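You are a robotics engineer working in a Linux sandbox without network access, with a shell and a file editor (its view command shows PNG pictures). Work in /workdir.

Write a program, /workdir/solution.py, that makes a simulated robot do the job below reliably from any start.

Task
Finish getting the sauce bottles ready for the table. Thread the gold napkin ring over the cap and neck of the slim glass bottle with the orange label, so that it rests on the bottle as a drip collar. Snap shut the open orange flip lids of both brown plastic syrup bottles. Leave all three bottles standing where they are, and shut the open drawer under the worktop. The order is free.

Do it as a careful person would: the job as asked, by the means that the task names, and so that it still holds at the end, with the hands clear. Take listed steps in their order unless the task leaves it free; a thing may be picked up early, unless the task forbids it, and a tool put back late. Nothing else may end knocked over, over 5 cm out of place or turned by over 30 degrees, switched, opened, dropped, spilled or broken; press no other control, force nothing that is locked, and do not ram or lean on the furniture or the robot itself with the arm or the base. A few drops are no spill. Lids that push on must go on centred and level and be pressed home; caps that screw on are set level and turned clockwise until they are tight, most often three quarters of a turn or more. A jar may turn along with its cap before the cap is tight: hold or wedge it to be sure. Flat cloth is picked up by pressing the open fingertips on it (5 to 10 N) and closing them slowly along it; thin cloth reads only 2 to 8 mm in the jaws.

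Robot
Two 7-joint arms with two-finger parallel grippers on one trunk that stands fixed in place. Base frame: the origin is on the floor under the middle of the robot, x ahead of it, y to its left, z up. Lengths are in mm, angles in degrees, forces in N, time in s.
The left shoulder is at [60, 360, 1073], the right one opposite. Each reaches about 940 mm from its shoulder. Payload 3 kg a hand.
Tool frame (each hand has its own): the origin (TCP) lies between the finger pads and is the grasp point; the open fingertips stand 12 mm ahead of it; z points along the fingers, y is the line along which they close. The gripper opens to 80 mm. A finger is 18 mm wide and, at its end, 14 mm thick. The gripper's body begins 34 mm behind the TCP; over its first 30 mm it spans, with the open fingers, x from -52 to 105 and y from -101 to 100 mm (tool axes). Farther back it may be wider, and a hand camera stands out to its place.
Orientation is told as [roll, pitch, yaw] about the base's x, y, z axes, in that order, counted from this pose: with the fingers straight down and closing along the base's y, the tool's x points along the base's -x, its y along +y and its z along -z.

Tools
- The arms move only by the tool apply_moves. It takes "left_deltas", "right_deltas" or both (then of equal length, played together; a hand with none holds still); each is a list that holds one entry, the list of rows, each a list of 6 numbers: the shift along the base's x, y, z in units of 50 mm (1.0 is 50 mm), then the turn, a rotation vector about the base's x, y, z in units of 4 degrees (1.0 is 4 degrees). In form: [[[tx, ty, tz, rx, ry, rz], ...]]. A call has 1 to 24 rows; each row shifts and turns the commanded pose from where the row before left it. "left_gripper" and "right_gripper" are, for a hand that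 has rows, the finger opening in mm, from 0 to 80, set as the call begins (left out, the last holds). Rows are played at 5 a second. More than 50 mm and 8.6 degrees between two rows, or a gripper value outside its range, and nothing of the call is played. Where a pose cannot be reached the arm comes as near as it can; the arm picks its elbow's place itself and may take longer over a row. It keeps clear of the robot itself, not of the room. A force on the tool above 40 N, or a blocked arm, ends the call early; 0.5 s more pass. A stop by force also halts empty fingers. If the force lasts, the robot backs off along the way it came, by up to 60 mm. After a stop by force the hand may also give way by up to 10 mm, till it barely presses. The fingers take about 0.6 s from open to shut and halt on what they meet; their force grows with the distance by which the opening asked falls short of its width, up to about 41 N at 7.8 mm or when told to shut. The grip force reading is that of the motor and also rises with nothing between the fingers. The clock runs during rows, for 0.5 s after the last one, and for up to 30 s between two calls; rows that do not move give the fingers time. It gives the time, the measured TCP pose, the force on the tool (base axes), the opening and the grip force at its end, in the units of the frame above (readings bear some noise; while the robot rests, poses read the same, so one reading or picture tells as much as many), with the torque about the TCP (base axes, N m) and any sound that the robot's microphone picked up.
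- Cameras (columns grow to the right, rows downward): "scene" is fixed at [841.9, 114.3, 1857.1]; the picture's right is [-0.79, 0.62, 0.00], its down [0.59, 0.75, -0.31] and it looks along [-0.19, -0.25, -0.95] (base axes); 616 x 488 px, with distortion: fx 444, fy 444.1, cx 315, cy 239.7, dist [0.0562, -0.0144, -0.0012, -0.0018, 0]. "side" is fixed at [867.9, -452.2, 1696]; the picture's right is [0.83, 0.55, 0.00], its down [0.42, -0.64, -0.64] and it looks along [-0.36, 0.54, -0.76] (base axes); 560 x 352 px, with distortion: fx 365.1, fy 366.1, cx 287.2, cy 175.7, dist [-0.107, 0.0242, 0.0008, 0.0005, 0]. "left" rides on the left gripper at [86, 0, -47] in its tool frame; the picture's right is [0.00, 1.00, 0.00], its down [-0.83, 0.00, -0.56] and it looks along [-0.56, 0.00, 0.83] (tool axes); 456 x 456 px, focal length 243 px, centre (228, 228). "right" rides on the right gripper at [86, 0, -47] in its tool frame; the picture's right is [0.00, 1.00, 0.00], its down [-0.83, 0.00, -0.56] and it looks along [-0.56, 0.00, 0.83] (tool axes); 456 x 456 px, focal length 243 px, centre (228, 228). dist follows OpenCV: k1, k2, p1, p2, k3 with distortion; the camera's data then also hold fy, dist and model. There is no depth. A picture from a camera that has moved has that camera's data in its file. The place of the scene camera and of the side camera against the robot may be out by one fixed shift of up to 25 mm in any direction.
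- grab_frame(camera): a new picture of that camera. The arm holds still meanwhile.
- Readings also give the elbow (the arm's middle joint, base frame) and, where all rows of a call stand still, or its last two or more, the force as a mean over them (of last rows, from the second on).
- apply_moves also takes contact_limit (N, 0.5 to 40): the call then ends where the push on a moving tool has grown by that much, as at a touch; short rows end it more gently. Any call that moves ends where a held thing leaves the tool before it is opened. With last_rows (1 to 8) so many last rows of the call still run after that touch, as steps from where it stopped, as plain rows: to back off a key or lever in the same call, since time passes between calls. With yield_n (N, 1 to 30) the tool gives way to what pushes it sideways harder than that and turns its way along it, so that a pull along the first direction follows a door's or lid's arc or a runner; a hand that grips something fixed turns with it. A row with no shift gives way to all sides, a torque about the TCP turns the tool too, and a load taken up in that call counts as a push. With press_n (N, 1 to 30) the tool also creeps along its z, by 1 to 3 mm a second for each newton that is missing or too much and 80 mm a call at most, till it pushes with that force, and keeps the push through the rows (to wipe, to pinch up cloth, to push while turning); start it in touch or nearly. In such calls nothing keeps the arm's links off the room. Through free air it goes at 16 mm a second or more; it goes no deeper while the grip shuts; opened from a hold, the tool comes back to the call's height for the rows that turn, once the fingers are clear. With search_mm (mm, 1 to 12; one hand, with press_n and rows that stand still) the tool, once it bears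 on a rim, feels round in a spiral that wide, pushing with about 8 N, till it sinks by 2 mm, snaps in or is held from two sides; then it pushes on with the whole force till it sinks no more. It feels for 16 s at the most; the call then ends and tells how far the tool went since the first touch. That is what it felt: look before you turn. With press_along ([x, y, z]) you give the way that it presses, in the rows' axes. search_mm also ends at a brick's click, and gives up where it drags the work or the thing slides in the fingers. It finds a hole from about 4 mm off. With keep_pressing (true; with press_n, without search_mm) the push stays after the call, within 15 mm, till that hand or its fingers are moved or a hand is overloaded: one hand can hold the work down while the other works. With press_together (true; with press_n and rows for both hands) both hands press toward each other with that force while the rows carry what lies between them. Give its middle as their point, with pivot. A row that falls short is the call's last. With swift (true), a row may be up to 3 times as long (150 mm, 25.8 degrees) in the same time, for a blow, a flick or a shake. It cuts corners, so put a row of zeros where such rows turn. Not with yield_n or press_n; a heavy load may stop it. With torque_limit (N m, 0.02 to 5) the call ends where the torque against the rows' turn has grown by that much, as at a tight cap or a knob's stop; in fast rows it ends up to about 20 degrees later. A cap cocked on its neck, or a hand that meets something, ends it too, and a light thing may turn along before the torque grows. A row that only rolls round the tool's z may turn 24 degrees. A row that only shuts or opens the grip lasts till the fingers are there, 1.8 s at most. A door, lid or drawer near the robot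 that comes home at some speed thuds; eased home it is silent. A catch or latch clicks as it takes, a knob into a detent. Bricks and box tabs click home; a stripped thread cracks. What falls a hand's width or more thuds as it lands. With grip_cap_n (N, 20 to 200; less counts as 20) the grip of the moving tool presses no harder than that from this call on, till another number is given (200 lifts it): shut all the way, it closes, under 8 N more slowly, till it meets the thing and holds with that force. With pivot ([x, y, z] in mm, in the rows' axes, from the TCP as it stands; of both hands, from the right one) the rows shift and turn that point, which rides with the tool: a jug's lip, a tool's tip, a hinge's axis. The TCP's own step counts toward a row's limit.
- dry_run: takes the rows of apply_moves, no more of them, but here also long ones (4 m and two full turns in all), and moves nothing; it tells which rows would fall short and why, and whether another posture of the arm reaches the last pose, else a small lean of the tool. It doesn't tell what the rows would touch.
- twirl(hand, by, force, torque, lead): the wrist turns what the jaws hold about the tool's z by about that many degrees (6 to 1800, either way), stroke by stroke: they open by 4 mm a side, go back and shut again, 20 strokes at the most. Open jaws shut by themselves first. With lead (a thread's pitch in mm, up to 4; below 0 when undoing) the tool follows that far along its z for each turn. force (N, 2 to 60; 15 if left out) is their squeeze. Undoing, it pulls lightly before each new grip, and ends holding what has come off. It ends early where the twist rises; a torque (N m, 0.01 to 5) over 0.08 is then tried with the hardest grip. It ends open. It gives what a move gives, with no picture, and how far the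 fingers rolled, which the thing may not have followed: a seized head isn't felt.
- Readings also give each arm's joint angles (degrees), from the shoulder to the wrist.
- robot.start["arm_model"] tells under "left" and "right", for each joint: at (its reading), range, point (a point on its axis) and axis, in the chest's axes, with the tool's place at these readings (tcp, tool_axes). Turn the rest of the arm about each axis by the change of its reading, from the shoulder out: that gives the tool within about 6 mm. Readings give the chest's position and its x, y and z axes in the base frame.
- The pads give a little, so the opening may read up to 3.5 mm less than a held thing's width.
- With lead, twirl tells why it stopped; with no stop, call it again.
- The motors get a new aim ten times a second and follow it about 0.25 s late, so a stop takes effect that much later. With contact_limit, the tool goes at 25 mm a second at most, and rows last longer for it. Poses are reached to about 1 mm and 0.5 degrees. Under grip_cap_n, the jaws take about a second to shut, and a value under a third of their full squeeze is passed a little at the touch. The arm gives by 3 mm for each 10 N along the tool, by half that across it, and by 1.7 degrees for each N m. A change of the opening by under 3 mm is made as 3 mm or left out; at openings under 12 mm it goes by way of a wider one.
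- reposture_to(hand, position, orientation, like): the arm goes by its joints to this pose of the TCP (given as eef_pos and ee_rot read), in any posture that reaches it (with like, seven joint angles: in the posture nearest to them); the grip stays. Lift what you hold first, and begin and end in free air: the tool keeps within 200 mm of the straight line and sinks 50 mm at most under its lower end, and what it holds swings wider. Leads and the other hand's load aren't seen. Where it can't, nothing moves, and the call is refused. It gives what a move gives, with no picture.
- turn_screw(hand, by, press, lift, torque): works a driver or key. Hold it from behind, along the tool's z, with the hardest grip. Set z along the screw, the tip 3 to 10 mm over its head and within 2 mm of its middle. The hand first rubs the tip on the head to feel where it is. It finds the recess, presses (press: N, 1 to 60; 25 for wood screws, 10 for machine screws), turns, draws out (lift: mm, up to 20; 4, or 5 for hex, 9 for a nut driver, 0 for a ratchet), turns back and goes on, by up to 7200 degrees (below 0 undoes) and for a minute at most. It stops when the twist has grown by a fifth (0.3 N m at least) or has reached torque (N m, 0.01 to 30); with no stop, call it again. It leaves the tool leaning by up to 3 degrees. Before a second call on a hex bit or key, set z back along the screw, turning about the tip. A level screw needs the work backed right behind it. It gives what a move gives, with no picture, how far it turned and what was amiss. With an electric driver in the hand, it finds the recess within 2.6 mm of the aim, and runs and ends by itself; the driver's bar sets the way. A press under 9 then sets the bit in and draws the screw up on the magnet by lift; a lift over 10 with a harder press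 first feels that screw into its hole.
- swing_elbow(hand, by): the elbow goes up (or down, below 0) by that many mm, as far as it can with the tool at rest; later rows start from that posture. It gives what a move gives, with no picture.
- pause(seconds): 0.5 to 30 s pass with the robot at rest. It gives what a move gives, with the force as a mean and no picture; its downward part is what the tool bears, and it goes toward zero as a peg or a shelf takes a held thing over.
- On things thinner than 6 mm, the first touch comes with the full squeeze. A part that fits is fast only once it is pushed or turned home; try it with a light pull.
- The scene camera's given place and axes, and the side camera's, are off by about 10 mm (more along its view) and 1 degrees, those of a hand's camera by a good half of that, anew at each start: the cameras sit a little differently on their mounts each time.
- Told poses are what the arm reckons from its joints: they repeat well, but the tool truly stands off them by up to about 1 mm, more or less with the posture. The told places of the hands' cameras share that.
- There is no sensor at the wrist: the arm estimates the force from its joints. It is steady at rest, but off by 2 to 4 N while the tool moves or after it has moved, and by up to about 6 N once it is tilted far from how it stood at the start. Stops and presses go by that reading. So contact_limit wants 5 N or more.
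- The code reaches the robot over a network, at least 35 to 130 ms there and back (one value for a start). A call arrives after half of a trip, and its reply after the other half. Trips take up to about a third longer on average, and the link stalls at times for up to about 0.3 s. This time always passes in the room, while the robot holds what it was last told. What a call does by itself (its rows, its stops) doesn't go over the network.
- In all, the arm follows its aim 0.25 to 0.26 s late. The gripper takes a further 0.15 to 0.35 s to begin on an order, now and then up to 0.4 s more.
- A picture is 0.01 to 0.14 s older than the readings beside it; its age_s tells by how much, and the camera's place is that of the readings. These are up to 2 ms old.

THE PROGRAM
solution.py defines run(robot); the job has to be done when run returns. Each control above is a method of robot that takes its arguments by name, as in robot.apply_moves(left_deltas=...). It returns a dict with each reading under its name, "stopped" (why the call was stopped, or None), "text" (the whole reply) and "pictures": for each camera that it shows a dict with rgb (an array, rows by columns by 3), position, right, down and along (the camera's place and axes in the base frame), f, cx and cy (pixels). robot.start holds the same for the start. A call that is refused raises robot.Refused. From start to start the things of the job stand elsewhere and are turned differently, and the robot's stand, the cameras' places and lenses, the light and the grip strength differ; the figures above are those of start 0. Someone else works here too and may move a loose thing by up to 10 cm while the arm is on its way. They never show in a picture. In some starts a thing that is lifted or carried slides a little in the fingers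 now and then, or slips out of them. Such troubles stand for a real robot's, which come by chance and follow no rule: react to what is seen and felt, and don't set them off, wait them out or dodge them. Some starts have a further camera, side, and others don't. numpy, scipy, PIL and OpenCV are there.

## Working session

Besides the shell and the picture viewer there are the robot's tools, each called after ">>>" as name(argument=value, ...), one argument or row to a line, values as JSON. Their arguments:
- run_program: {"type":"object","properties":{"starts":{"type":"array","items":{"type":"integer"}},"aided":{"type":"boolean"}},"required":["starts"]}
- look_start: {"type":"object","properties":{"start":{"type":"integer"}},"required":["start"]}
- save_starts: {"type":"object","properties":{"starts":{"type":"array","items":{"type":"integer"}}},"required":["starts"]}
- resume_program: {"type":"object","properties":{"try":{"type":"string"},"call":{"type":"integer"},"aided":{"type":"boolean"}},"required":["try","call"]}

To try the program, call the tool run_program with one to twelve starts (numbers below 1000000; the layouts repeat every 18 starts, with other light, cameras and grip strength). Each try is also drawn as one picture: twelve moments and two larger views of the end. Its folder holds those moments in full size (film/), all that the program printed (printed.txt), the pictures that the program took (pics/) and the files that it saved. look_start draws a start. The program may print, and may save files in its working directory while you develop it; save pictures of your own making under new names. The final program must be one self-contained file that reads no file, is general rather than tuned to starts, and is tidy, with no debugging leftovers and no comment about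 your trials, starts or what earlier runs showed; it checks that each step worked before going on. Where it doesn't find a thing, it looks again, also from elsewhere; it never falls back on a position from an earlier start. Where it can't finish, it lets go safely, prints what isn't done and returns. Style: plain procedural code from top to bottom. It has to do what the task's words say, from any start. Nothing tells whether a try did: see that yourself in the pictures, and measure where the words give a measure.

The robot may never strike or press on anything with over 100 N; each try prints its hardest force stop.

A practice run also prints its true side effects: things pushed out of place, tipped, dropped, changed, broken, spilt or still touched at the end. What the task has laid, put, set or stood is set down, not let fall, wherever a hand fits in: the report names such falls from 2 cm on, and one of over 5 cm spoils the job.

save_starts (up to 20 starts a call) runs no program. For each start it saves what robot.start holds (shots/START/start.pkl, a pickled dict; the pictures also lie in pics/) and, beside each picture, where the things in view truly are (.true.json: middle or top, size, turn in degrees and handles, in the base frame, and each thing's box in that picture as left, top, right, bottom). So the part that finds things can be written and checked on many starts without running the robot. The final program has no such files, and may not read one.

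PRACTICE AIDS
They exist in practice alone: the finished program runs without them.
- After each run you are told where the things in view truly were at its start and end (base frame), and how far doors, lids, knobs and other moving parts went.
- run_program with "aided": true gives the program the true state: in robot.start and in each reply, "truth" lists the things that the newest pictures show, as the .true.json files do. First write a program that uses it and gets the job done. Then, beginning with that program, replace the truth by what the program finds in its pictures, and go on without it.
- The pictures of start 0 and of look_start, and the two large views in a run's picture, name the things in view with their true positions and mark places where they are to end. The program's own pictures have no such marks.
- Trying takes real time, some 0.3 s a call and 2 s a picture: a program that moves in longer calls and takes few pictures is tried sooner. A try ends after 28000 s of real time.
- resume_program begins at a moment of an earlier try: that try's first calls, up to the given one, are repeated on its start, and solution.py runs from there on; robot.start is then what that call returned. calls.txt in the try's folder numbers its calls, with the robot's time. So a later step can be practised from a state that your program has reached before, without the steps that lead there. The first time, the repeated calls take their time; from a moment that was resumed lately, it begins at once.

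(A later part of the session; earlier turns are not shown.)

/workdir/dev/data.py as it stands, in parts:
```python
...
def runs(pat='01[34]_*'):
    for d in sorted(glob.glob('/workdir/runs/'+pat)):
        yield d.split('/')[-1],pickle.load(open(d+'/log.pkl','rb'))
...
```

```bash
cd /workdir; ls; ls dev; cat dev/p_motion.py
```

```text
dev
pics
runs
shots
solution.py
start0
a1.py
aided_ok.py
common.py
crop.py
data.py
e1.py
e10.py
e2.py
e3.py
e4.py
e5.py
e6.py
e7.py
e8.py
e9.py
kin.py
ov.py
p_motion.py
p_task.py
p_trace.py
p_truth.py
plan0.py
sheet.py
summ.py
t_act.py
t_bot.py
t_col.py
t_dr.py
t_hand.py
t_plan.py
t_tab.py
t_tab2.py
t_tab3.py
view.py
import cv2
import numpy as np
from scipy.optimize import least_squares
from scipy.spatial.transform import Rotation

HANDS = ("left", "right")
UP = np.array([0.0, 0.0, 1.0])
FINGERS_DOWN = np.diag([-1.0, 1.0, -1.0])

RING_R, RING_BORE, RING_H = 23.0, 19.0, 28.0
GLASS_H, GLASS_CAP_R, GLASS_CAP_H, COLLAR_H = 186.0, 14.0, 18.0, 122.0
SYRUP_H, SYRUP_CAP_R, SYRUP_CAP_H, LID_H = 166.0, 19.0, 14.0, 8.0
# Heights, and the narrow and the wide radius at each.
GLASS_SHAPE = (96, 140, 164, 165, 186), (23, 11, 11, 14, 14), (23, 11, 11, 14, 14)
SYRUP_SHAPE = (105, 130, 150, 176), (23, 19, 19, 19), (36, 27, 19, 19)

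# In tool axes: middle, half size, rounding.
HAND_BLOCKS = [(0, 0, -70, 18, 101, 35, 0), (0, 0, -89, 27, 45, 23, 0), (-35, 0, -64, 17, 16, 18, 0),
               (90, 0, -67, 15, 14, 17, 0), (50, 0, -82, 30, 5, 16, 0), (0, 0, -128, 24, 90, 24, 0),
               (0, 0, -135, 44, 18, 23, 0), (0, 0, -135, 35, 35, 23, 0), (0, 0, -205, 0, 0, 50, 47)]
FINGER_BLOCKS = [(7, 1, 9, 7, 11), (12, -15, 10, 8, 5), (17, -28, 11, 9, 8)]
# Share of the way from wrist to elbow, offset toward the other arm, radius.
FOREARM_BALLS = [(0, 0, 56), (0, 75, 58), (0.2, 80, 52), (0.4, 60, 52), (0.6, 10, 66), (0.8, 0, 70), (1, 0, 90)]

now = {}      # the latest readings
arms = {}     # each arm's joints, rest pose and camera correction
room = {}     # what has been found


class Trouble(Exception):
    """A step did not work."""


def turn(axes, degrees):
    return Rotation.from_euler(axes, degrees, degrees=True).as_matrix()


def level(degrees):
    return np.array([np.cos(np.radians(degrees)), np.sin(np.radians(degrees)), 0.0])


def bearing(vector):
    return np.degrees(np.arctan2(vector[1], vector[0]))


def wrap(degrees):
    return (degrees + 180) % 360 - 180


def apart(a, b):
    return float(np.hypot(a[0] - b[0], a[1] - b[1]))


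def attitude(heading, tilt, roll=180):
    """Tool axes with the fingers leaning toward heading; roll 180 puts the camera on top."""
    return turn("z", heading) @ turn("y", -tilt) @ turn("z", roll) @ FINGERS_DOWN


def tool(hand):
    return np.array(now[hand + "_eef_pos"], float), turn("xyz", now[hand + "_ee_rot"]) @ FINGERS_DOWN


def read_arm(start, hand):
    model = start["arm_model"][hand]
    chest, axes = np.array(start["chest position"]), np.array(start["chest axes"]).T
    points = np.array(model["point"]) @ axes.T + chest
    directions = np.array(model["axis"]) @ axes.T
    tcp = axes @ model["tcp"] + chest
    facing = bearing(tcp - points[0])
    return dict(at=np.array(model["at"]), range=np.array(model["range"]), points=points, shoulder=points[0],
                directions=directions / np.linalg.norm(directions, axis=1)[:, None], tcp=tcp,
                axes=axes @ np.array(model["tool_axes"]).T, outward=1 if hand == "left" else -1,
                facing=facing, camera_shift=np.zeros(3), resting=False, rolled=False)


def forward(hand, joints):
    """TCP, tool axes, and each joint's point and axis at these joint angles."""
    arm = arms[hand]
    steps = Rotation.from_rotvec(arm["directions"] * np.radians(joints - arm["at"])[:, None]).as_matrix()
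    rot, shift, points, axes = np.eye(3), np.zeros(3), [], []
    for point, direction, step in zip(arm["points"], arm["directions"], steps):
        points.append(rot @ point + shift)
        axes.append(rot @ direction)
        shift, rot = shift + rot @ (point - step @ point), rot @ step
    return rot @ arm["tcp"] + shift, rot @ arm["axes"], np.array(points), np.array(axes)


def posture(hand, pos, rot, joints=None):
    """Joint angles for a pose, near the given ones or with the elbow up; None if out of reach."""
    arm = arms[hand]
    low, high = arm["range"][:, 0] + 4, arm["range"][:, 1] - 4
    low[3] = 29
    if joints is None:
        radial = bearing(pos - arm["shoulder"])
        roll = arm["outward"] * wrap(bearing(rot[:, 1]) - 90 - radial)
        joints = np.array([-arm["outward"] * radial, 15, 0, 105, 0, 45, (roll - 119) % 360 - 241])
    joints = np.clip(joints, low, high)
    miss = np.inf
    for count in range(60):
        p, r, points, axes = forward(hand, joints)
        error = np.r_[pos - p, 200 * Rotation.from_matrix(rot @ r.T).as_rotvec()]
        before, miss = miss, np.linalg.norm(error)
        if miss < 0.5:
            return joints
        if count > 10 and abs(before - miss) < 0.01 * miss:
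            break
        jacobian = np.vstack([np.cross(axes, p - points).T, 200 * axes.T])
        damping = (1 + min(8 * miss, 200)) * np.eye(6)
        for _ in range(2):
            step = np.degrees(jacobian.T @ np.linalg.solve(jacobian @ jacobian.T + damping, error))
            jacobian[:, ((joints <= low) & (step < 0)) | ((joints >= high) & (step > 0))] = 0
        joints = np.clip(joints + step * min(1, 20 / max(np.abs(step).max(), 1e-9)), low, high)
    return None


def elbow_swing(hand, joints):
    """How far the elbow stands outward of the upright plane through shoulder and wrist."""
    points = forward(hand, joints)[2]
    return arms[hand]["outward"] * (points[3] - points[0]) @ level(bearing(points[5] - points[0]) + 90)


def cramped(hand, joints):
    """True near a joint's end or with the elbow far out of line, where the arm may not follow a plan."""
    limits = arms[hand]["range"]
    margins = np.minimum(joints - limits[:, 0], limits[:, 1] - joints)
    return margins[:6].min() < 9 or abs(elbow_swing(hand, joints)) > 80


def disc(radius=1.0, count=24):
    angles = np.arange(count) * 2 * np.pi / count
    return radius * np.c_[np.cos(angles), np.sin(angles), 0 * angles]


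def obstacles(without=None):
    """Points on the skins of the bottles."""
    points = []
    for bottle in [room["glass"]] + room["syrups"]:
        if bottle is without:
            continue
        heights, narrow, wide = SYRUP_SHAPE if "lid" in bottle else GLASS_SHAPE
        foot, axes = np.r_[bottle["pos"][:2], room["top"]], turn("z", bottle.get("hinge", 0))
        for z in np.arange(heights[-1], 0, -7):
            radii = [np.interp(z, heights, narrow), np.interp(z, heights, wide), 0]
            points.append((disc() * radii + z * UP) @ axes.T + foot)
        points.append(disc(8, 8) + foot + heights[-1] * UP)
        if bottle.get("lid", 0) > 20:
            points.append(lid_outline(bottle["lid"]) @ axes.T + bottle["pos"])
    return np.vstack(points)


def lid_outline(angle):
    """Points round a flip lid opened by the angle, from the top of its cap; the hinge lies toward +x."""
    points = np.vstack([disc(SYRUP_CAP_R), disc(SYRUP_CAP_R) + LID_H * UP, [[-23, -5, 1], [-23, 5, 1]]])
    hinge = np.array([SYRUP_CAP_R, 0, 0])
    return (points - hinge) @ turn("y", angle).T + hinge + UP


def clearance(hand, joints, opening, points, load=0):
    """The least gap from the hand, a ball of radius load in it, and the forearm to the points and the worktop."""
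    pos, rot, origins, axes = forward(hand, joints)
    fingers = [(0, side * (opening / 2 + y), z, *size, 0) for side in (-1, 1) for y, z, *size in FINGER_BLOCKS]
    wrist, forearm, inner = origins[5], origins[3] - origins[5], -arms[hand]["outward"] * axes[5]
    links = np.array([[*(wrist + along * forearm + side * inner), r] for along, side, r in FOREARM_BALLS])
    balls = np.c_[(links[:, :3] - pos) @ rot, np.zeros((len(links), 3)), links[:, 3]]
    shapes = np.vstack([HAND_BLOCKS, fingers, balls, (0, 0, 6, 0, 0, 0, load)])
    near = (points[(points[:, 2] > pos[2] - 45) & (np.linalg.norm(points - pos, axis=1) < 550)] - pos) @ rot
    outside = np.maximum(np.abs(near[:, None] - shapes[:, :3]) - shapes[:, 3:6], 0)
    gaps = np.sqrt(np.einsum("ijk,ijk->ij", outside, outside)) - shapes[:, 6]
    return min(gaps.min(initial=1e3), (links[:, 2] - links[:, 3]).min() - room["top"] + 15)


def travel_height():
    return room["top"] + GLASS_H + 70


def within_reach(hand, pos, rot):
    """The position, drawn back toward the shoulder as far as the arm needs."""
    pos = np.array(pos, float)
    for _ in range(40):
        if posture(hand, pos, rot) is not None:
            break
        pos -= 12 * level(bearing(pos - arms[hand]["shoulder"]))
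    return pos


def risk(gap):
    return 1200 / (min(gap, 25) + 2) - 1200 / 27


def choose(options, opening, points):
    """The best of the options (hand, rot, path and their cost), counting in tight gaps and a swung elbow."""
    best = None
    for option in sorted(options, key=lambda o: o["cost"]):
        hand, rot, path = option["hand"], option["rot"], option["path"]
        if best is not None and option["cost"] >= best["cost"]:
            break
        if max(np.linalg.norm(p - arms[hand]["shoulder"]) for p in path) > 945:
            continue
        joints, gap, swing = None, 1e3, 0
        for pos in path:
            joints = posture(hand, pos, rot, joints)
            if joints is None or cramped(hand, joints):
                break
            gap = min(gap, clearance(hand, joints, opening, points))
            swing = max(swing, abs(elbow_swing(hand, joints)))
        else:
            cost = option["cost"] + risk(gap) + swing / 2
            if gap > 1.5 and (best is None or cost < best["cost"]):
                best = dict(option, gap=gap, joints=joints, cost=cost)
    return best


def stances(hand, pos, tilts):
    """Ways to stand the hand, camera on top, at a place: straight out from the shoulder is the cheapest."""
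    arm = arms[hand]
    radial = bearing(pos - arm["shoulder"])
    for tilt in tilts:
        for swing in range(-20, 71, 4):
            heading = radial + arm["outward"] * swing
            if abs(wrap(heading - room["inward"])) < 75:
                cost = abs(swing - 4) + 2 * abs(tilt - tilts[0])
                yield dict(hand=hand, heading=heading, tilt=tilt, rot=attitude(heading, tilt), cost=cost)


def note(reply):
    now.update(reply)
    now["stopped"] = reply["stopped"]
    now["clicked"] = any(line.startswith("heard") and "click" in line for line in reply["text"].split("\n"))


def follow(robot, hand, poses, step=40, grip=None, **limits):
    """Move the tool along straight lines through the poses; True if nothing stopped it."""
    pos, rot = tool(hand)
    rows = []
    for next_pos, next_rot in poses:
        shift = np.asarray(next_pos, float) - pos
        spin = np.degrees(Rotation.from_matrix(next_rot @ rot.T).as_rotvec())
        count = int(np.ceil(max(np.linalg.norm(shift) / step, np.linalg.norm(spin) / 6, 1)))
        rows += [(np.r_[shift / 50, spin / 4] / count).tolist()] * count
        pos, rot = pos + shift, next_rot
    if grip is not None:
        limits[hand + "_gripper"] = grip
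    clicked = False
    for first in range(0, len(rows), 24):
        note(robot.apply_moves(**{hand + "_deltas": [rows[first:first + 24]]}, **limits))
        clicked |= now["clicked"]
        if now["stopped"]:
            break
    now["clicked"] = clicked
    trace(hand, poses[-1][0], limits)
    return not now["stopped"]


def move(robot, hand, pos, rot=None, **options):
    return follow(robot, hand, [(pos, tool(hand)[1] if rot is None else rot)], **options)


def go(robot, hand, pos, rot=None, **options):
    """A move through free air that has to arrive."""
    for _ in range(2):
        if not move(robot, hand, pos, rot, **options):
            raise Trouble("the %s hand met something on its way" % hand)
        if np.linalg.norm(tool(hand)[0] - pos) < 2.5:
            return
    if np.linalg.norm(tool(hand)[0] - pos) > 6:
        raise Trouble("the %s hand fell short of its aim" % hand)


def set_grip(robot, hand, opening, **limits):
    note(robot.apply_moves(**{hand + "_deltas": [[[0] * 6]], hand + "_gripper": opening}, **limits))
    return now[hand + "_gripper_width"]


def swing_to(robot, hand, pos, rot, joints=None):
    """Go by the joints to a pose in free air."""
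    joints = posture(hand, pos, rot) if joints is None else joints
    if joints is None:
        raise Trouble("the %s arm cannot take the pose" % hand)
    angles = Rotation.from_matrix(rot @ FINGERS_DOWN).as_euler("xyz", degrees=True)
    note(robot.reposture_to(hand=hand, position=pos.tolist(), orientation=angles.tolist(), like=joints.tolist()))
    trace(hand, pos, 'swing')


def rise(robot, hand, height):
    pos, rot = tool(hand)
    if pos[2] < height - 5:
        target = within_reach(hand, np.r_[pos[:2], height], rot)
        move(robot, hand, target)


def rest(robot, hand):
    """Fold the arm away, high and near its shoulder."""
    arm = arms[hand]
    if not arm["resting"]:
        rise(robot, hand, travel_height() + 70)
        swing_to(robot, hand, arm["shoulder"] + 320 * level(arm["facing"]) + 330 * UP, attitude(arm["facing"], 0, 0))
        arm.update(resting=True, rolled=False)


def bring_over(robot, hand, pos, rot, above=0):
    """Put the other arm away and bring this hand over a place, above the bottles."""
    arm = arms[hand]
    rest(robot, HANDS[hand == "left"])
    rolled = rot[:, 0] @ level(bearing(pos - arm["shoulder"])) > 0
    if rolled != arm["rolled"]:
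        rise(robot, hand, travel_height() + 70)
        ready = arm["shoulder"] + 520 * level(arm["facing"]) + 220 * UP
        swing_to(robot, hand, ready, attitude(arm["facing"], 45 * rolled, 180 * rolled))
    arm.update(resting=False, rolled=rolled)
    rise(robot, hand, travel_height())
    go(robot, hand, within_reach(hand, np.r_[pos[:2], travel_height() + above], rot), rot)
```

```bash
cd /workdir; cat dev/p_task.py; cat dev/p_truth.py; cat dev/p_trace.py
```

```text
# Ways to take the ring: tilt of the fingers, and how far the TCP stands behind and above its middle.
GRASPS = (45, 4, 7), (50, 3, 7), (40, 6, 8), (36, 6, 8), (36, 6, 12), (55, 6, 8), (58, 8, 8)
PALM_EDGE = np.array([17.0, 0.0, -37.0])
FINGER_FACE = np.array([-9.0, 0.0, 6.0])


def close_in(robot, thing, planner, see):
    """Bring a hand down toward a thing in stages, looking at each; plan anew if it is not as it was thought."""
    for _ in range(6):
        plan, planned = planner(thing), dict(thing)
        hand, rot = plan["hand"], plan["rot"]
        bring_over(robot, hand, thing["pos"] + plan["views"][0][0], rot)
        for offset, opening in plan["views"]:
            go(robot, hand, within_reach(hand, thing["pos"] + offset, rot), rot, step=25, grip=opening)
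            see(robot, hand, thing)
            turned = abs(wrap(thing.get("hinge", 0) - planned.get("hinge", 0)))
            if apart(thing["pos"], planned["pos"]) > 8 or turned > 15:
                break
        else:
            return plan
    raise Trouble("it does not stay where it was seen")


def pushing_pose(hand, point):
    """A pose with the face of the shut fingers at the point, leaning as far as the arm does with ease."""
    for tilt in range(36, -1, -3):
        rot = attitude(room["inward"], tilt, 0)
        pos = point - rot @ FINGER_FACE
        joints = posture(hand, pos, rot)
        if joints is not None and joints[3] < 148 and joints[5] > -24 and not cramped(hand, joints):
            break
    return pos, rot


def drawer_hand(handle):
    """The arm that can follow the drawer in, and whose fingers can lean the most at the handle."""
    def awkwardness(hand):
        near, far = (pushing_pose(hand, handle["pos"] + d * level(room["inward"])) for d in (-20, 160))
        return 100 * (posture(hand, *far) is None) - near[1][2, 2] + apart(handle["pos"], arms[hand]["shoulder"]) / 1e5
    return min(HANDS, key=awkwardness)


def shut_drawer(robot):
    handle = room["handle"]
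    hand = drawer_hand(handle)
    rest(robot, HANDS[hand == "left"])
    inward, pos = level(room["inward"]), tool(hand)[0]
    entry = pos + ((handle["pos"] - pos) @ inward - 40) * inward
    entry[2] = handle["pos"][2] + 240
    go(robot, hand, np.r_[entry[:2], pos[2]], attitude(room["inward"], 0, 0))
    go(robot, hand, entry)
    arms[hand]["resting"] = False
    for side, above in ((50, 220), (-20, 130)):
        offset = -30 * level(room["inward"]) + side * level(room["inward"] + 90) + above * UP
        go(robot, hand, within_reach(hand, handle["pos"] + offset, attitude(room["inward"], 0, 0)), attitude(room["inward"], 0, 0), grip=80)
        see_handle(robot, hand, handle)
    inward, first = level(room["inward"]), handle["pos"]
    pos, rot = pushing_pose(hand, first - 30 * inward)
    go(robot, hand, pos + 50 * UP, rot, grip=0)
    go(robot, hand, pos, rot, step=15, contact_limit=12)
    travel = -30
    for limit in (15, 24, 32):
        before = travel
        poses = [pushing_pose(hand, first + d * inward) for d in np.arange(travel + 20, 420, 20)]
        follow(robot, hand, poses, step=10 if limit == 15 else 3, contact_limit=limit)
        pos, rot = tool(hand)
        travel = (pos + rot @ FINGER_FACE - first) @ inward
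        home = now["clicked"] or (limit == 32 and travel - before < 4)
        if home:
            break
    go(robot, hand, pos - 50 * inward, rot)
    rot = attitude(room["inward"], 12, 0)
    go(robot, hand, within_reach(hand, pos - 100 * inward + 110 * UP, rot), rot, grip=80)
    handle["pos"] = first + travel * inward
    see_handle(robot, hand, handle)
    go(robot, hand, entry, attitude(room["inward"], 0, 0))
    if not home or travel < 10 or (handle["pos"] - first) @ inward < travel - 10:
        raise Trouble("it did not go home")


def lowest_edge(rot):
    """From the TCP to the middle of the fingertips' lowest edge."""
    return rot @ np.array([-9 * np.sign(rot[2, 0]), 0, 12])


def sweep_path(bottle, rot):
    """TCP offsets from the cap for folding the lid over: the fingers rise with the lid's tip, so it cannot jam."""
    hinge = level(bottle["hinge"])
    across = rot[:, 1] * np.sign(rot[:, 1] @ hinge)
    points = []
    for angle, beside, below in ((max(bottle["lid"], 110) + 12, 25, 11), (90, 19, 8), (55, 26, 4)):
        angle = np.radians(angle)
        points.append((SYRUP_CAP_R - 40 * np.cos(angle) + beside) * hinge + (40 * np.sin(angle) - below) * UP)
    points += [23 * UP, 9 * across - 16 * hinge + 18 * UP]
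    return [point - lowest_edge(rot) for point in points]


def plan_lid(bottle):
    cap, hinge, options = bottle["pos"], level(bottle["hinge"]), []
    for hand in HANDS:
        for option in stances(hand, cap, (40, 30, 50, 20)):
            path = sweep_path(bottle, option["rot"])
            option["path"] = [cap + offset for offset in path + [path[-1] - 9 * UP]]
            option["cost"] += 150 * (1 - abs(option["rot"][:, 1] @ hinge)) + apart(cap, arms[hand]["shoulder"]) / 10
            option["cost"] += 4 * option["tilt"] * max(0, level(option["heading"]) @ hinge - 0.3)
            options.append(option)
    plan = choose(options, 0, obstacles(without=bottle))
    if plan is None:
        raise Trouble("no hand can get at it")
    back, start = level(plan["heading"]), sweep_path(bottle, plan["rot"])[0]
    plan["views"] = [(-45 * back - 35 * hinge + 100 * UP, 80), (-45 * back + 40 * hinge + 75 * UP, 80),
                     (start + 8 * hinge + 25 * UP, 0)]
    say('lid plan', plan["hand"], plan["heading"], plan["tilt"], plan["gap"], plan["joints"])
    return plan


def press_down(robot, hand):
    """Press in small steps till it clicks or bears the firmest push that is wanted, then ease off."""
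    free, depth = now[hand + "_wrist_force"][2], 0
    while depth < 54:
        note(robot.apply_moves(**{hand + "_deltas": [[[0, 0, -1.5 / 50, 0, 0, 0]] * 2]}))
        depth += 3
        if now["clicked"] or now["stopped"] or now[hand + "_wrist_force"][2] - free > 33:
            break
    clicked = now["clicked"]
    say('pressed', depth, clicked, now[hand + "_wrist_force"], now[hand + "_eef_pos"], now["stopped"])
    note(robot.apply_moves(**{hand + "_deltas": [[[0, 0, (depth + 12) / 300, 0, 0, 0]] * 6]}))
    return clicked


def shut_lid(robot, bottle):
    for _ in range(3):
        plan = close_in(robot, bottle, plan_lid, see_syrup)
        hand, rot = plan["hand"], plan["rot"]
        path = [bottle["pos"] + offset for offset in sweep_path(bottle, rot)]
        go(robot, hand, path[0], rot, step=8, contact_limit=9)
        clicked = follow(robot, hand, [(pos, rot) for pos in path[1:]], step=4, contact_limit=12)
        clicked = clicked and press_down(robot, hand)
        rise(robot, hand, bottle["pos"][2] + 65)
        view = bottle["pos"] - 45 * level(plan["heading"]) + 75 * UP
        go(robot, hand, within_reach(hand, view, rot), rot, grip=80)
        see_syrup(robot, hand, bottle)
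        if clicked and bottle["lid"] < 20:
            return
    raise Trouble("it did not snap shut")


def plan_threading(hand, tilt, held):
    """A stance for lowering the ring, whose middle is at held in tool axes, over the glass bottle."""
    cap, options = room["glass"]["pos"], []
    for stance in stances(hand, cap, (tilt, tilt + 3, tilt + 5)):
        to_ring = stance["rot"] @ held
        if (to_ring - stance["rot"] @ PALM_EDGE) @ level(stance["heading"]) < GLASS_CAP_R + 2:
            continue    # the palm would not pass the cap
        for short in (1, 8, 16):
            path = [cap + height * UP - to_ring for height in (RING_H / 2 + 6, COLLAR_H - GLASS_H + short)]
            options.append(dict(stance, path=path, short=short, cost=stance["cost"] + 3 * short))
    return choose(options, 60, obstacles(without=room["glass"]))


def plan_pick(ring):
    options = []
    for hand in HANDS:
        for tilt, ahead, above in GRASPS:
            grasp = np.array([-ahead, 0, above])
            threading = plan_threading(hand, tilt, -attitude(0, tilt).T @ grasp)
            for option in stances(hand, ring["pos"], (tilt,)) if threading else ():
                option["grasp"] = turn("z", option["heading"]) @ grasp
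                option["path"] = [ring["pos"] + option["grasp"] + height * UP for height in (190, 90, 0)]
                option["cost"] += 2 * abs(tilt - 45) + 5 * (above - 7) + threading["cost"]
                option["cost"] += max(0, apart(room["glass"]["pos"], arms[hand]["shoulder"]) - 850) / 2
                option["th"] = threading
                options.append(option)
    plan = choose(options, 62, obstacles())
    if plan is None:
        raise Trouble("no hand can get at the ring and the bottle")
    plan["views"] = [(plan["grasp"] + height * UP, 80) for height in (240, 110, 40)]
    say('pick plan', plan["hand"], plan["heading"], plan["tilt"], plan["gap"], plan["joints"], 'th', *[plan["th"][k] for k in ("heading","tilt","short","gap")])
    return plan


def holds_ring(hand):
    return abs(now[hand + "_gripper_width"] - 2 * RING_R + 1) < 4


def pick_ring(robot):
    ring = room["ring"]
    plan = close_in(robot, ring, plan_pick, see_ring)
    hand, rot = plan["hand"], plan["rot"]
    set_grip(robot, hand, 62)
    move(robot, hand, ring["pos"] + plan["grasp"], rot, step=5, contact_limit=8)
    see_ring(robot, hand, ring)
    set_grip(robot, hand, 0)
    say('grip', now[hand + "_gripper_width"], now[hand + "_gripper_force"])
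    return plan if holds_ring(hand) else None


def low_way(hand, goal, goal_rot):
    """Poses to the goal that keep the ring as low as the bottles allow, so that a slip is but a short fall."""
    pos, rot = tool(hand)
    spin = Rotation.from_matrix(goal_rot @ rot.T).as_rotvec()
    points, way = obstacles(), [(pos + 20 * UP, rot)]
    for share in np.linspace(0, 1, int(max(apart(pos, goal) / 18, np.linalg.norm(spin) / 0.08)) + 2):
        last, last_rot = way[-1]
        place = np.r_[(pos + share * (goal - pos))[:2], last[2]]
        turned = Rotation.from_rotvec(share * spin).as_matrix() @ rot
        while place[2] < goal[2]:
            joints = posture(hand, place, turned)
            if joints is not None and not cramped(hand, joints) and clearance(hand, joints, 46, points, 32) > 18:
                break
            place[2] = min(place[2] + 20, goal[2])
        if place[2] > last[2]:
            way.append((np.r_[last[:2], place[2]], last_rot))
        way.append((place, turned))
    return way + [(goal, goal_rot)]


def thread_ring(robot):
    glass = room["glass"]
    plan = plan_pick(room["ring"])
    th = plan["th"]
    bring_over(robot, plan["hand"], glass["pos"] - 70 * level(th["heading"]), th["rot"])
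    see_glass(robot, plan["hand"], glass)
    go(robot, plan["hand"], within_reach(plan["hand"], glass["pos"] - 30 * level(th["heading"]) + 35 * UP, th["rot"]), grip=80)
    see_glass(robot, plan["hand"], glass)
    for _ in range(4):
        plan = pick_ring(robot)
        hand, tilt = plan["hand"], plan["tilt"]
        held = see_held_ring(robot, hand)
        threading = plan_threading(hand, tilt, held)
        say('thread plan', threading["heading"], threading["tilt"], threading["gap"], threading["joints"])
        pos, rot = tool(hand)
        stand = threading["path"][0] - 45 * level(threading["heading"]) + 16 * UP
        way = low_way(hand, stand, threading["rot"])
        say('way', [int(p[2]) for p, r in way])
        for part in (way[:len(way) // 2], way[len(way) // 2:]):
            ok = follow(robot, hand, part, step=20)
            held = see_held_ring(robot, hand)
            if not ok or not holds_ring(hand):
                break
        else:
            rot = threading['rot']
            see_glass(robot, hand, glass)
            go(robot, hand, glass["pos"] + (RING_H / 2 + 6) * UP - rot @ held, rot, step=10)
            held = see_held_ring(robot, hand)
            move(robot, hand, glass["pos"] + (COLLAR_H - GLASS_H + threading["short"]) * UP - rot @ held, rot, step=4, contact_limit=7)
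            see_held_ring(robot, hand)
            see_glass(robot, hand, dict(glass))
            set_grip(robot, hand, 60)
            go(robot, hand, threading["path"][0], rot, step=12)
            go(robot, hand, within_reach(hand, glass["pos"] - 50 * level(threading["heading"]) + 50 * UP, rot), rot, grip=80)
            see_ring(robot, hand, room["ring"])
            return
        print("LOST", now["t"], now[hand + "_eef_pos"])
        robot.pause(seconds=3)
        rise(robot, hand, travel_height())
        set_grip(robot, hand, 80)
        see_ring(robot, hand, room["ring"])
        see_ring(robot, "scene", room["ring"])
        if abs(room["ring"]["pos"][2] - room["top"] - 14) > 3:
            raise Trouble("ring is not upright")


def run(robot):
    note(robot.start)
    for hand in HANDS:
        arms[hand] = read_arm(robot.start, hand)
    survey(robot)
    steps = [("the drawer", shut_drawer, ())]
    steps += [("a syrup bottle's lid", shut_lid, (bottle,)) for bottle in sorted(room["syrups"], key=lambda b: b["pos"][1])]
    steps += [("the napkin ring", thread_ring, ())]
    for name, step, arguments in steps:
        try:
            step(robot, *arguments)
        except (Trouble, robot.Refused) as trouble:
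            print("Not done: %s (%s)" % (name, trouble))
    for hand in HANDS:
        rest(robot, hand)
def snap(robot,cam,tag):
    r=robot.grab_frame(camera=cam);keep(tag,cam,r);return r['truth']
def syrup_truth(T):
    out=[]
    for t in T:
        if 'flip lid' in t['name']:
            left=level(room['inward0']+90)
            out.append(dict(pos=np.array(t['pivot'])+19*left-UP,hinge=bearing(-left),lid=t['now']))
    return out
def survey(robot):
    T={t['name']:t for t in robot.start['truth']}
    for c in robot.start['pictures']: keep('start',c,dict(pictures={c:robot.start['pictures'][c]},truth=robot.start['truth']))
    inward=-np.array(T['top end drawer']['axis'])
    room.update(top=910,inward=bearing(inward),inward0=bearing(inward),glass=dict(pos=np.r_[T['tangy sauce bottle']['centre'][:2],1096]),
        ring=dict(pos=np.array(T['napkin ring']['centre'])),handle=dict(pos=np.array(T['top end drawer']['handles'][0])))
    room['syrups']=syrup_truth(robot.start['truth'])
def see_handle(robot,hand,thing):
    for t in snap(robot,hand,'handle'):
        if t['name']=='top end drawer': thing['pos']=np.array(t['handles'][0]);say('  > drawer',t['now'])
def see_syrup(robot,hand,thing):
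    for b in syrup_truth(snap(robot,hand,'syrup')):
        if apart(b['pos'],thing['pos'])<130: thing.update(b);say('  > syrup',b['pos'],b['lid'])
def see_ring(robot,hand,thing):
    for t in snap(robot,hand,'ring'):
        if t['name']=='napkin ring': thing['pos']=np.array(t['centre']);say('  > ring',t['centre'],t.get('tilt'))
def see_glass(robot,hand,thing):
    for t in snap(robot,hand,'glass'):
        if t['name']=='tangy sauce bottle': thing['pos']=np.r_[t['centre'][:2],1096];say('  > glass',t['centre'],t.get('tilt'))
def see_held_ring(robot,hand):
    for t in snap(robot,hand,'held'):
        if t['name']=='napkin ring':
            p,R=tool(hand);off=R.T@(np.array(t['centre'])-p);say('  > held',off,t.get('tilt'),now[hand+'_gripper_width']);return off
import pickle
LOG=[];TR=open('trace.txt','w')
def say(*a):
    print(*[np.round(x,1).tolist() if isinstance(x,(np.ndarray,float,np.floating)) else x for x in a],file=TR);TR.flush()
def trace(h,target,extra=''):
    q=np.array(now[h+'_joint angles'])
    say('  ',h[0],now['t'],now[h+'_eef_pos'],'err',float(np.linalg.norm(tool(h)[0]-target)),'q',[round(x) for x in q],'sw',round(elbow_swing(h,q)),'F',now[h+'_wrist_force'],'w',now[h+'_gripper_width'],extra or '',(now['stopped'] or '')[:70],[l[:110] for l in now['text'].split('\n') if not l.startswith(('left_','right_','left joints','right joints','t:','chest','stopped'))] or '')
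def keep(tag,cam,r):
    LOG.append((tag,cam,dict(r,state={k:v for k,v in now.items() if k not in('truth','pictures','arm_model')})));pickle.dump(LOG,open('log.pkl','wb'))
```

```bash
cd /workdir; cat dev/data.py dev/view.py dev/common.py dev/t_col.py; ls runs; nproc; python3 -c "import cv2,scipy,numpy;print(cv2.__version__,scipy.__version__,numpy.__version__)"; python3 - <<'E'
import sys;sys.path.insert(0,'dev')
from data import *
for name,log in runs('014_start0'):
    print(name,[(i,t,c) for i,(t,c,r) in enumerate(log)])
    r=log[0][2]
    for t in r['truth']: print(t)
E
```

```text
import pickle,glob,numpy as np,cv2
def runs(pat='01[34]_*'):
    for d in sorted(glob.glob('/workdir/runs/'+pat)):
        yield d.split('/')[-1],pickle.load(open(d+'/log.pkl','rb'))
def named(T,n): return [t for t in T if t['name']==n]
import pickle,sys,cv2,numpy as np
L=pickle.load(open(sys.argv[1]+'/log.pkl','rb'))
idx=[int(i) for i in sys.argv[2].split(',')] if len(sys.argv)>2 and sys.argv[2]!='all' else range(len(L))
cols=int(sys.argv[3]) if len(sys.argv)>3 else 4
sc=float(sys.argv[4]) if len(sys.argv)>4 else 1
ims=[]
for i in idx:
    tag,cam,r=L[i]
    im=r['pictures'][cam]['rgb'][:,:,::-1].copy()
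    im=cv2.resize(im,(int(456*sc),int(456*sc)),interpolation=cv2.INTER_CUBIC)
    cv2.putText(im,f'{i} {tag}',(5,20),0,0.6,(0,255,0),2);ims.append(im)
while len(ims)%cols: ims.append(np.zeros_like(ims[0]))
cv2.imwrite('/tmp/v.png',np.vstack([np.hstack(ims[i:i+cols]) for i in range(0,len(ims),cols)]))
import pickle, json, glob, os
import numpy as np, cv2
def load(s):
    return pickle.load(open(f'/workdir/shots/{s}/start.pkl','rb'))
def truth(s):
    t={}
    for f in glob.glob(f'/workdir/shots/{s}/pics/*.true.json'):
        for th in json.load(open(f))['things']:
            t[th['name']]=th
    return t
from data import *
exec(open('p_motion.py').read())
def proj(p,P):
    d=P-np.array(p['position']);z=d@p['along'];return np.c_[p['cx']+p['f']*(d@p['right'])/z,p['cy']+p['f']*(d@p['down'])/z]
def feats(rgb):
    im=rgb.astype(np.float32);s=im.reshape(-1,3)[::7];s=s[(s.min(1)>70)&(s.max(1)<245)]
    wb=np.median(s/s.mean(1,keepdims=True),0);ref=np.median(s.mean(1))
    im=cv2.GaussianBlur(im,(0,0),0.8)/wb.astype(np.float32)
    hsv=cv2.cvtColor(im,cv2.COLOR_RGB2HSV);hsv[...,0]=(hsv[...,0]+180)%360-180
    return hsv,wb,ref
if __name__=='__main__':
  import matplotlib;matplotlib.use('Agg');import matplotlib.pyplot as plt
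  fig,ax=plt.subplots(3,6,figsize=(18,9))
  for a,(name,L) in zip(ax.ravel(),runs()):
    H=[]
    for tag,cam,r in L:
        if tag in('syrup','glass','ring'):
            hsv,wb,ref=feats(r['pictures'][cam]['rgb']);H.append(hsv.reshape(-1,3))
    H=np.vstack(H);H=H[H[:,2]>35]
    a.hist2d(H[:,0],H[:,1],bins=(np.arange(0,70,.5),np.arange(0.1,1.01,.01)),norm=matplotlib.colors.LogNorm(3,3000));a.set_title(name+str(wb.round(2))+' %d'%ref,fontsize=9);a.grid()
  plt.tight_layout();plt.savefig('/tmp/v.png',dpi=85)
002_start0
003_start0
004_start0
005_start15
005_start16
005_start17
006_start4
007_start7
008_start11
008_start3
009_start11
010_start11
011_start0
012_start0
013_start11
013_start13
013_start2
013_start3
013_start5
013_start6
013_start8
014_start0
014_start1
014_start10
014_start12
014_start14
014_start15
014_start16
014_start17
014_start4
014_start7
014_start9
2
4.12.0 1.16.1 2.3.5
014_start0 [(0, 'start', 'scene'), (1, 'start', 'right'), (2, 'start', 'left'), (3, 'start', 'side'), (4, 'handle', 'left'), (5, 'handle', 'left'), (6, 'handle', 'left'), (7, 'syrup', 'right'), (8, 'syrup', 'right'), (9, 'syrup', 'right'), (10, 'syrup', 'right'), (11, 'syrup', 'left'), (12, 'syrup', 'left'), (13, 'syrup', 'left'), (14, 'syrup', 'left'), (15, 'glass', 'left'), (16, 'glass', 'left'), (17, 'ring', 'left'), (18, 'ring', 'left'), (19, 'ring', 'left'), (20, 'ring', 'left'), (21, 'held', 'left'), (22, 'held', 'left'), (23, 'held', 'left'), (24, 'glass', 'left'), (25, 'held', 'left'), (26, 'held', 'left'), (27, 'glass', 'left'), (28, 'ring', 'left')]
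{'name': 'napkin ring', 'centre': [751.0, 254.0, 924.0], 'size': [46.0, 46.0, 28.0], 'yaw': 160.0, 'tilt': 0, 'foot_top_z': [910.0, 938.0]}
{'name': 'tangy sauce bottle', 'centre': [708.0, 27.0, 1001.0], 'size': [46.0, 46.0, 183.0], 'yaw': 57.0, 'tilt': 0, 'foot_top_z': [910.0, 1093.0]}
{'name': 'top end drawer', 'centre': [703.0, -258.0, 796.0], 'handles': [[478.0, -258.0, 812.0]], 'moves': 'slides', 'axis': [-1.0, 0.0, 0.0], 'now': 140.0, 'shut_open': [0.0, 420.0]}
{'name': 'maple flavour bottle flip lid', 'centre': [820.0, 156.0, 1094.0], 'handles': [[820.0, 152.0, 1115.0]], 'moves': 'turns', 'axis': [1.0, 0.0, 0.0], 'pivot': [820.0, 166.0, 1077.0], 'now': 110.0, 'shut_open': [0.0, 150.0]}
{'name': 'second maple flavour bottle flip lid', 'centre': [830.0, -224.0, 1094.0], 'handles': [[830.0, -228.0, 1115.0]], 'moves': 'turns', 'axis': [1.0, 0.0, 0.0], 'pivot': [830.0, -214.0, 1077.0], 'now': 110.0, 'shut_open': [0.0, 150.0]}
{'name': 'lid', 'centre': [708.0, 27.0, 1087.0], 'size': [28.0, 28.0, 18.0], 'yaw': 57.0, 'tilt': 0, 'foot_top_z': [1078.0, 1096.0]}
{'name': 'maple flavour bottle', 'centre': [820.0, 185.0, 993.0], 'size': [72.0, 46.0, 166.0], 'yaw': 180.0, 'tilt': 0, 'foot_top_z': [910.0, 1076.0]}
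```

```bash
cd /workdir; python3 dev/view.py runs/014_start0 4,5,6,7,8,9,10,11,12,13,14,15 4 1; cp /tmp/v.png /tmp/v1.png; python3 dev/view.py runs/014_start0 16,17,18,19,20,21,22,24,25,26,27,28 4 1; cp /tmp/v.png /tmp/v2.png
```

```text
(no output)
```

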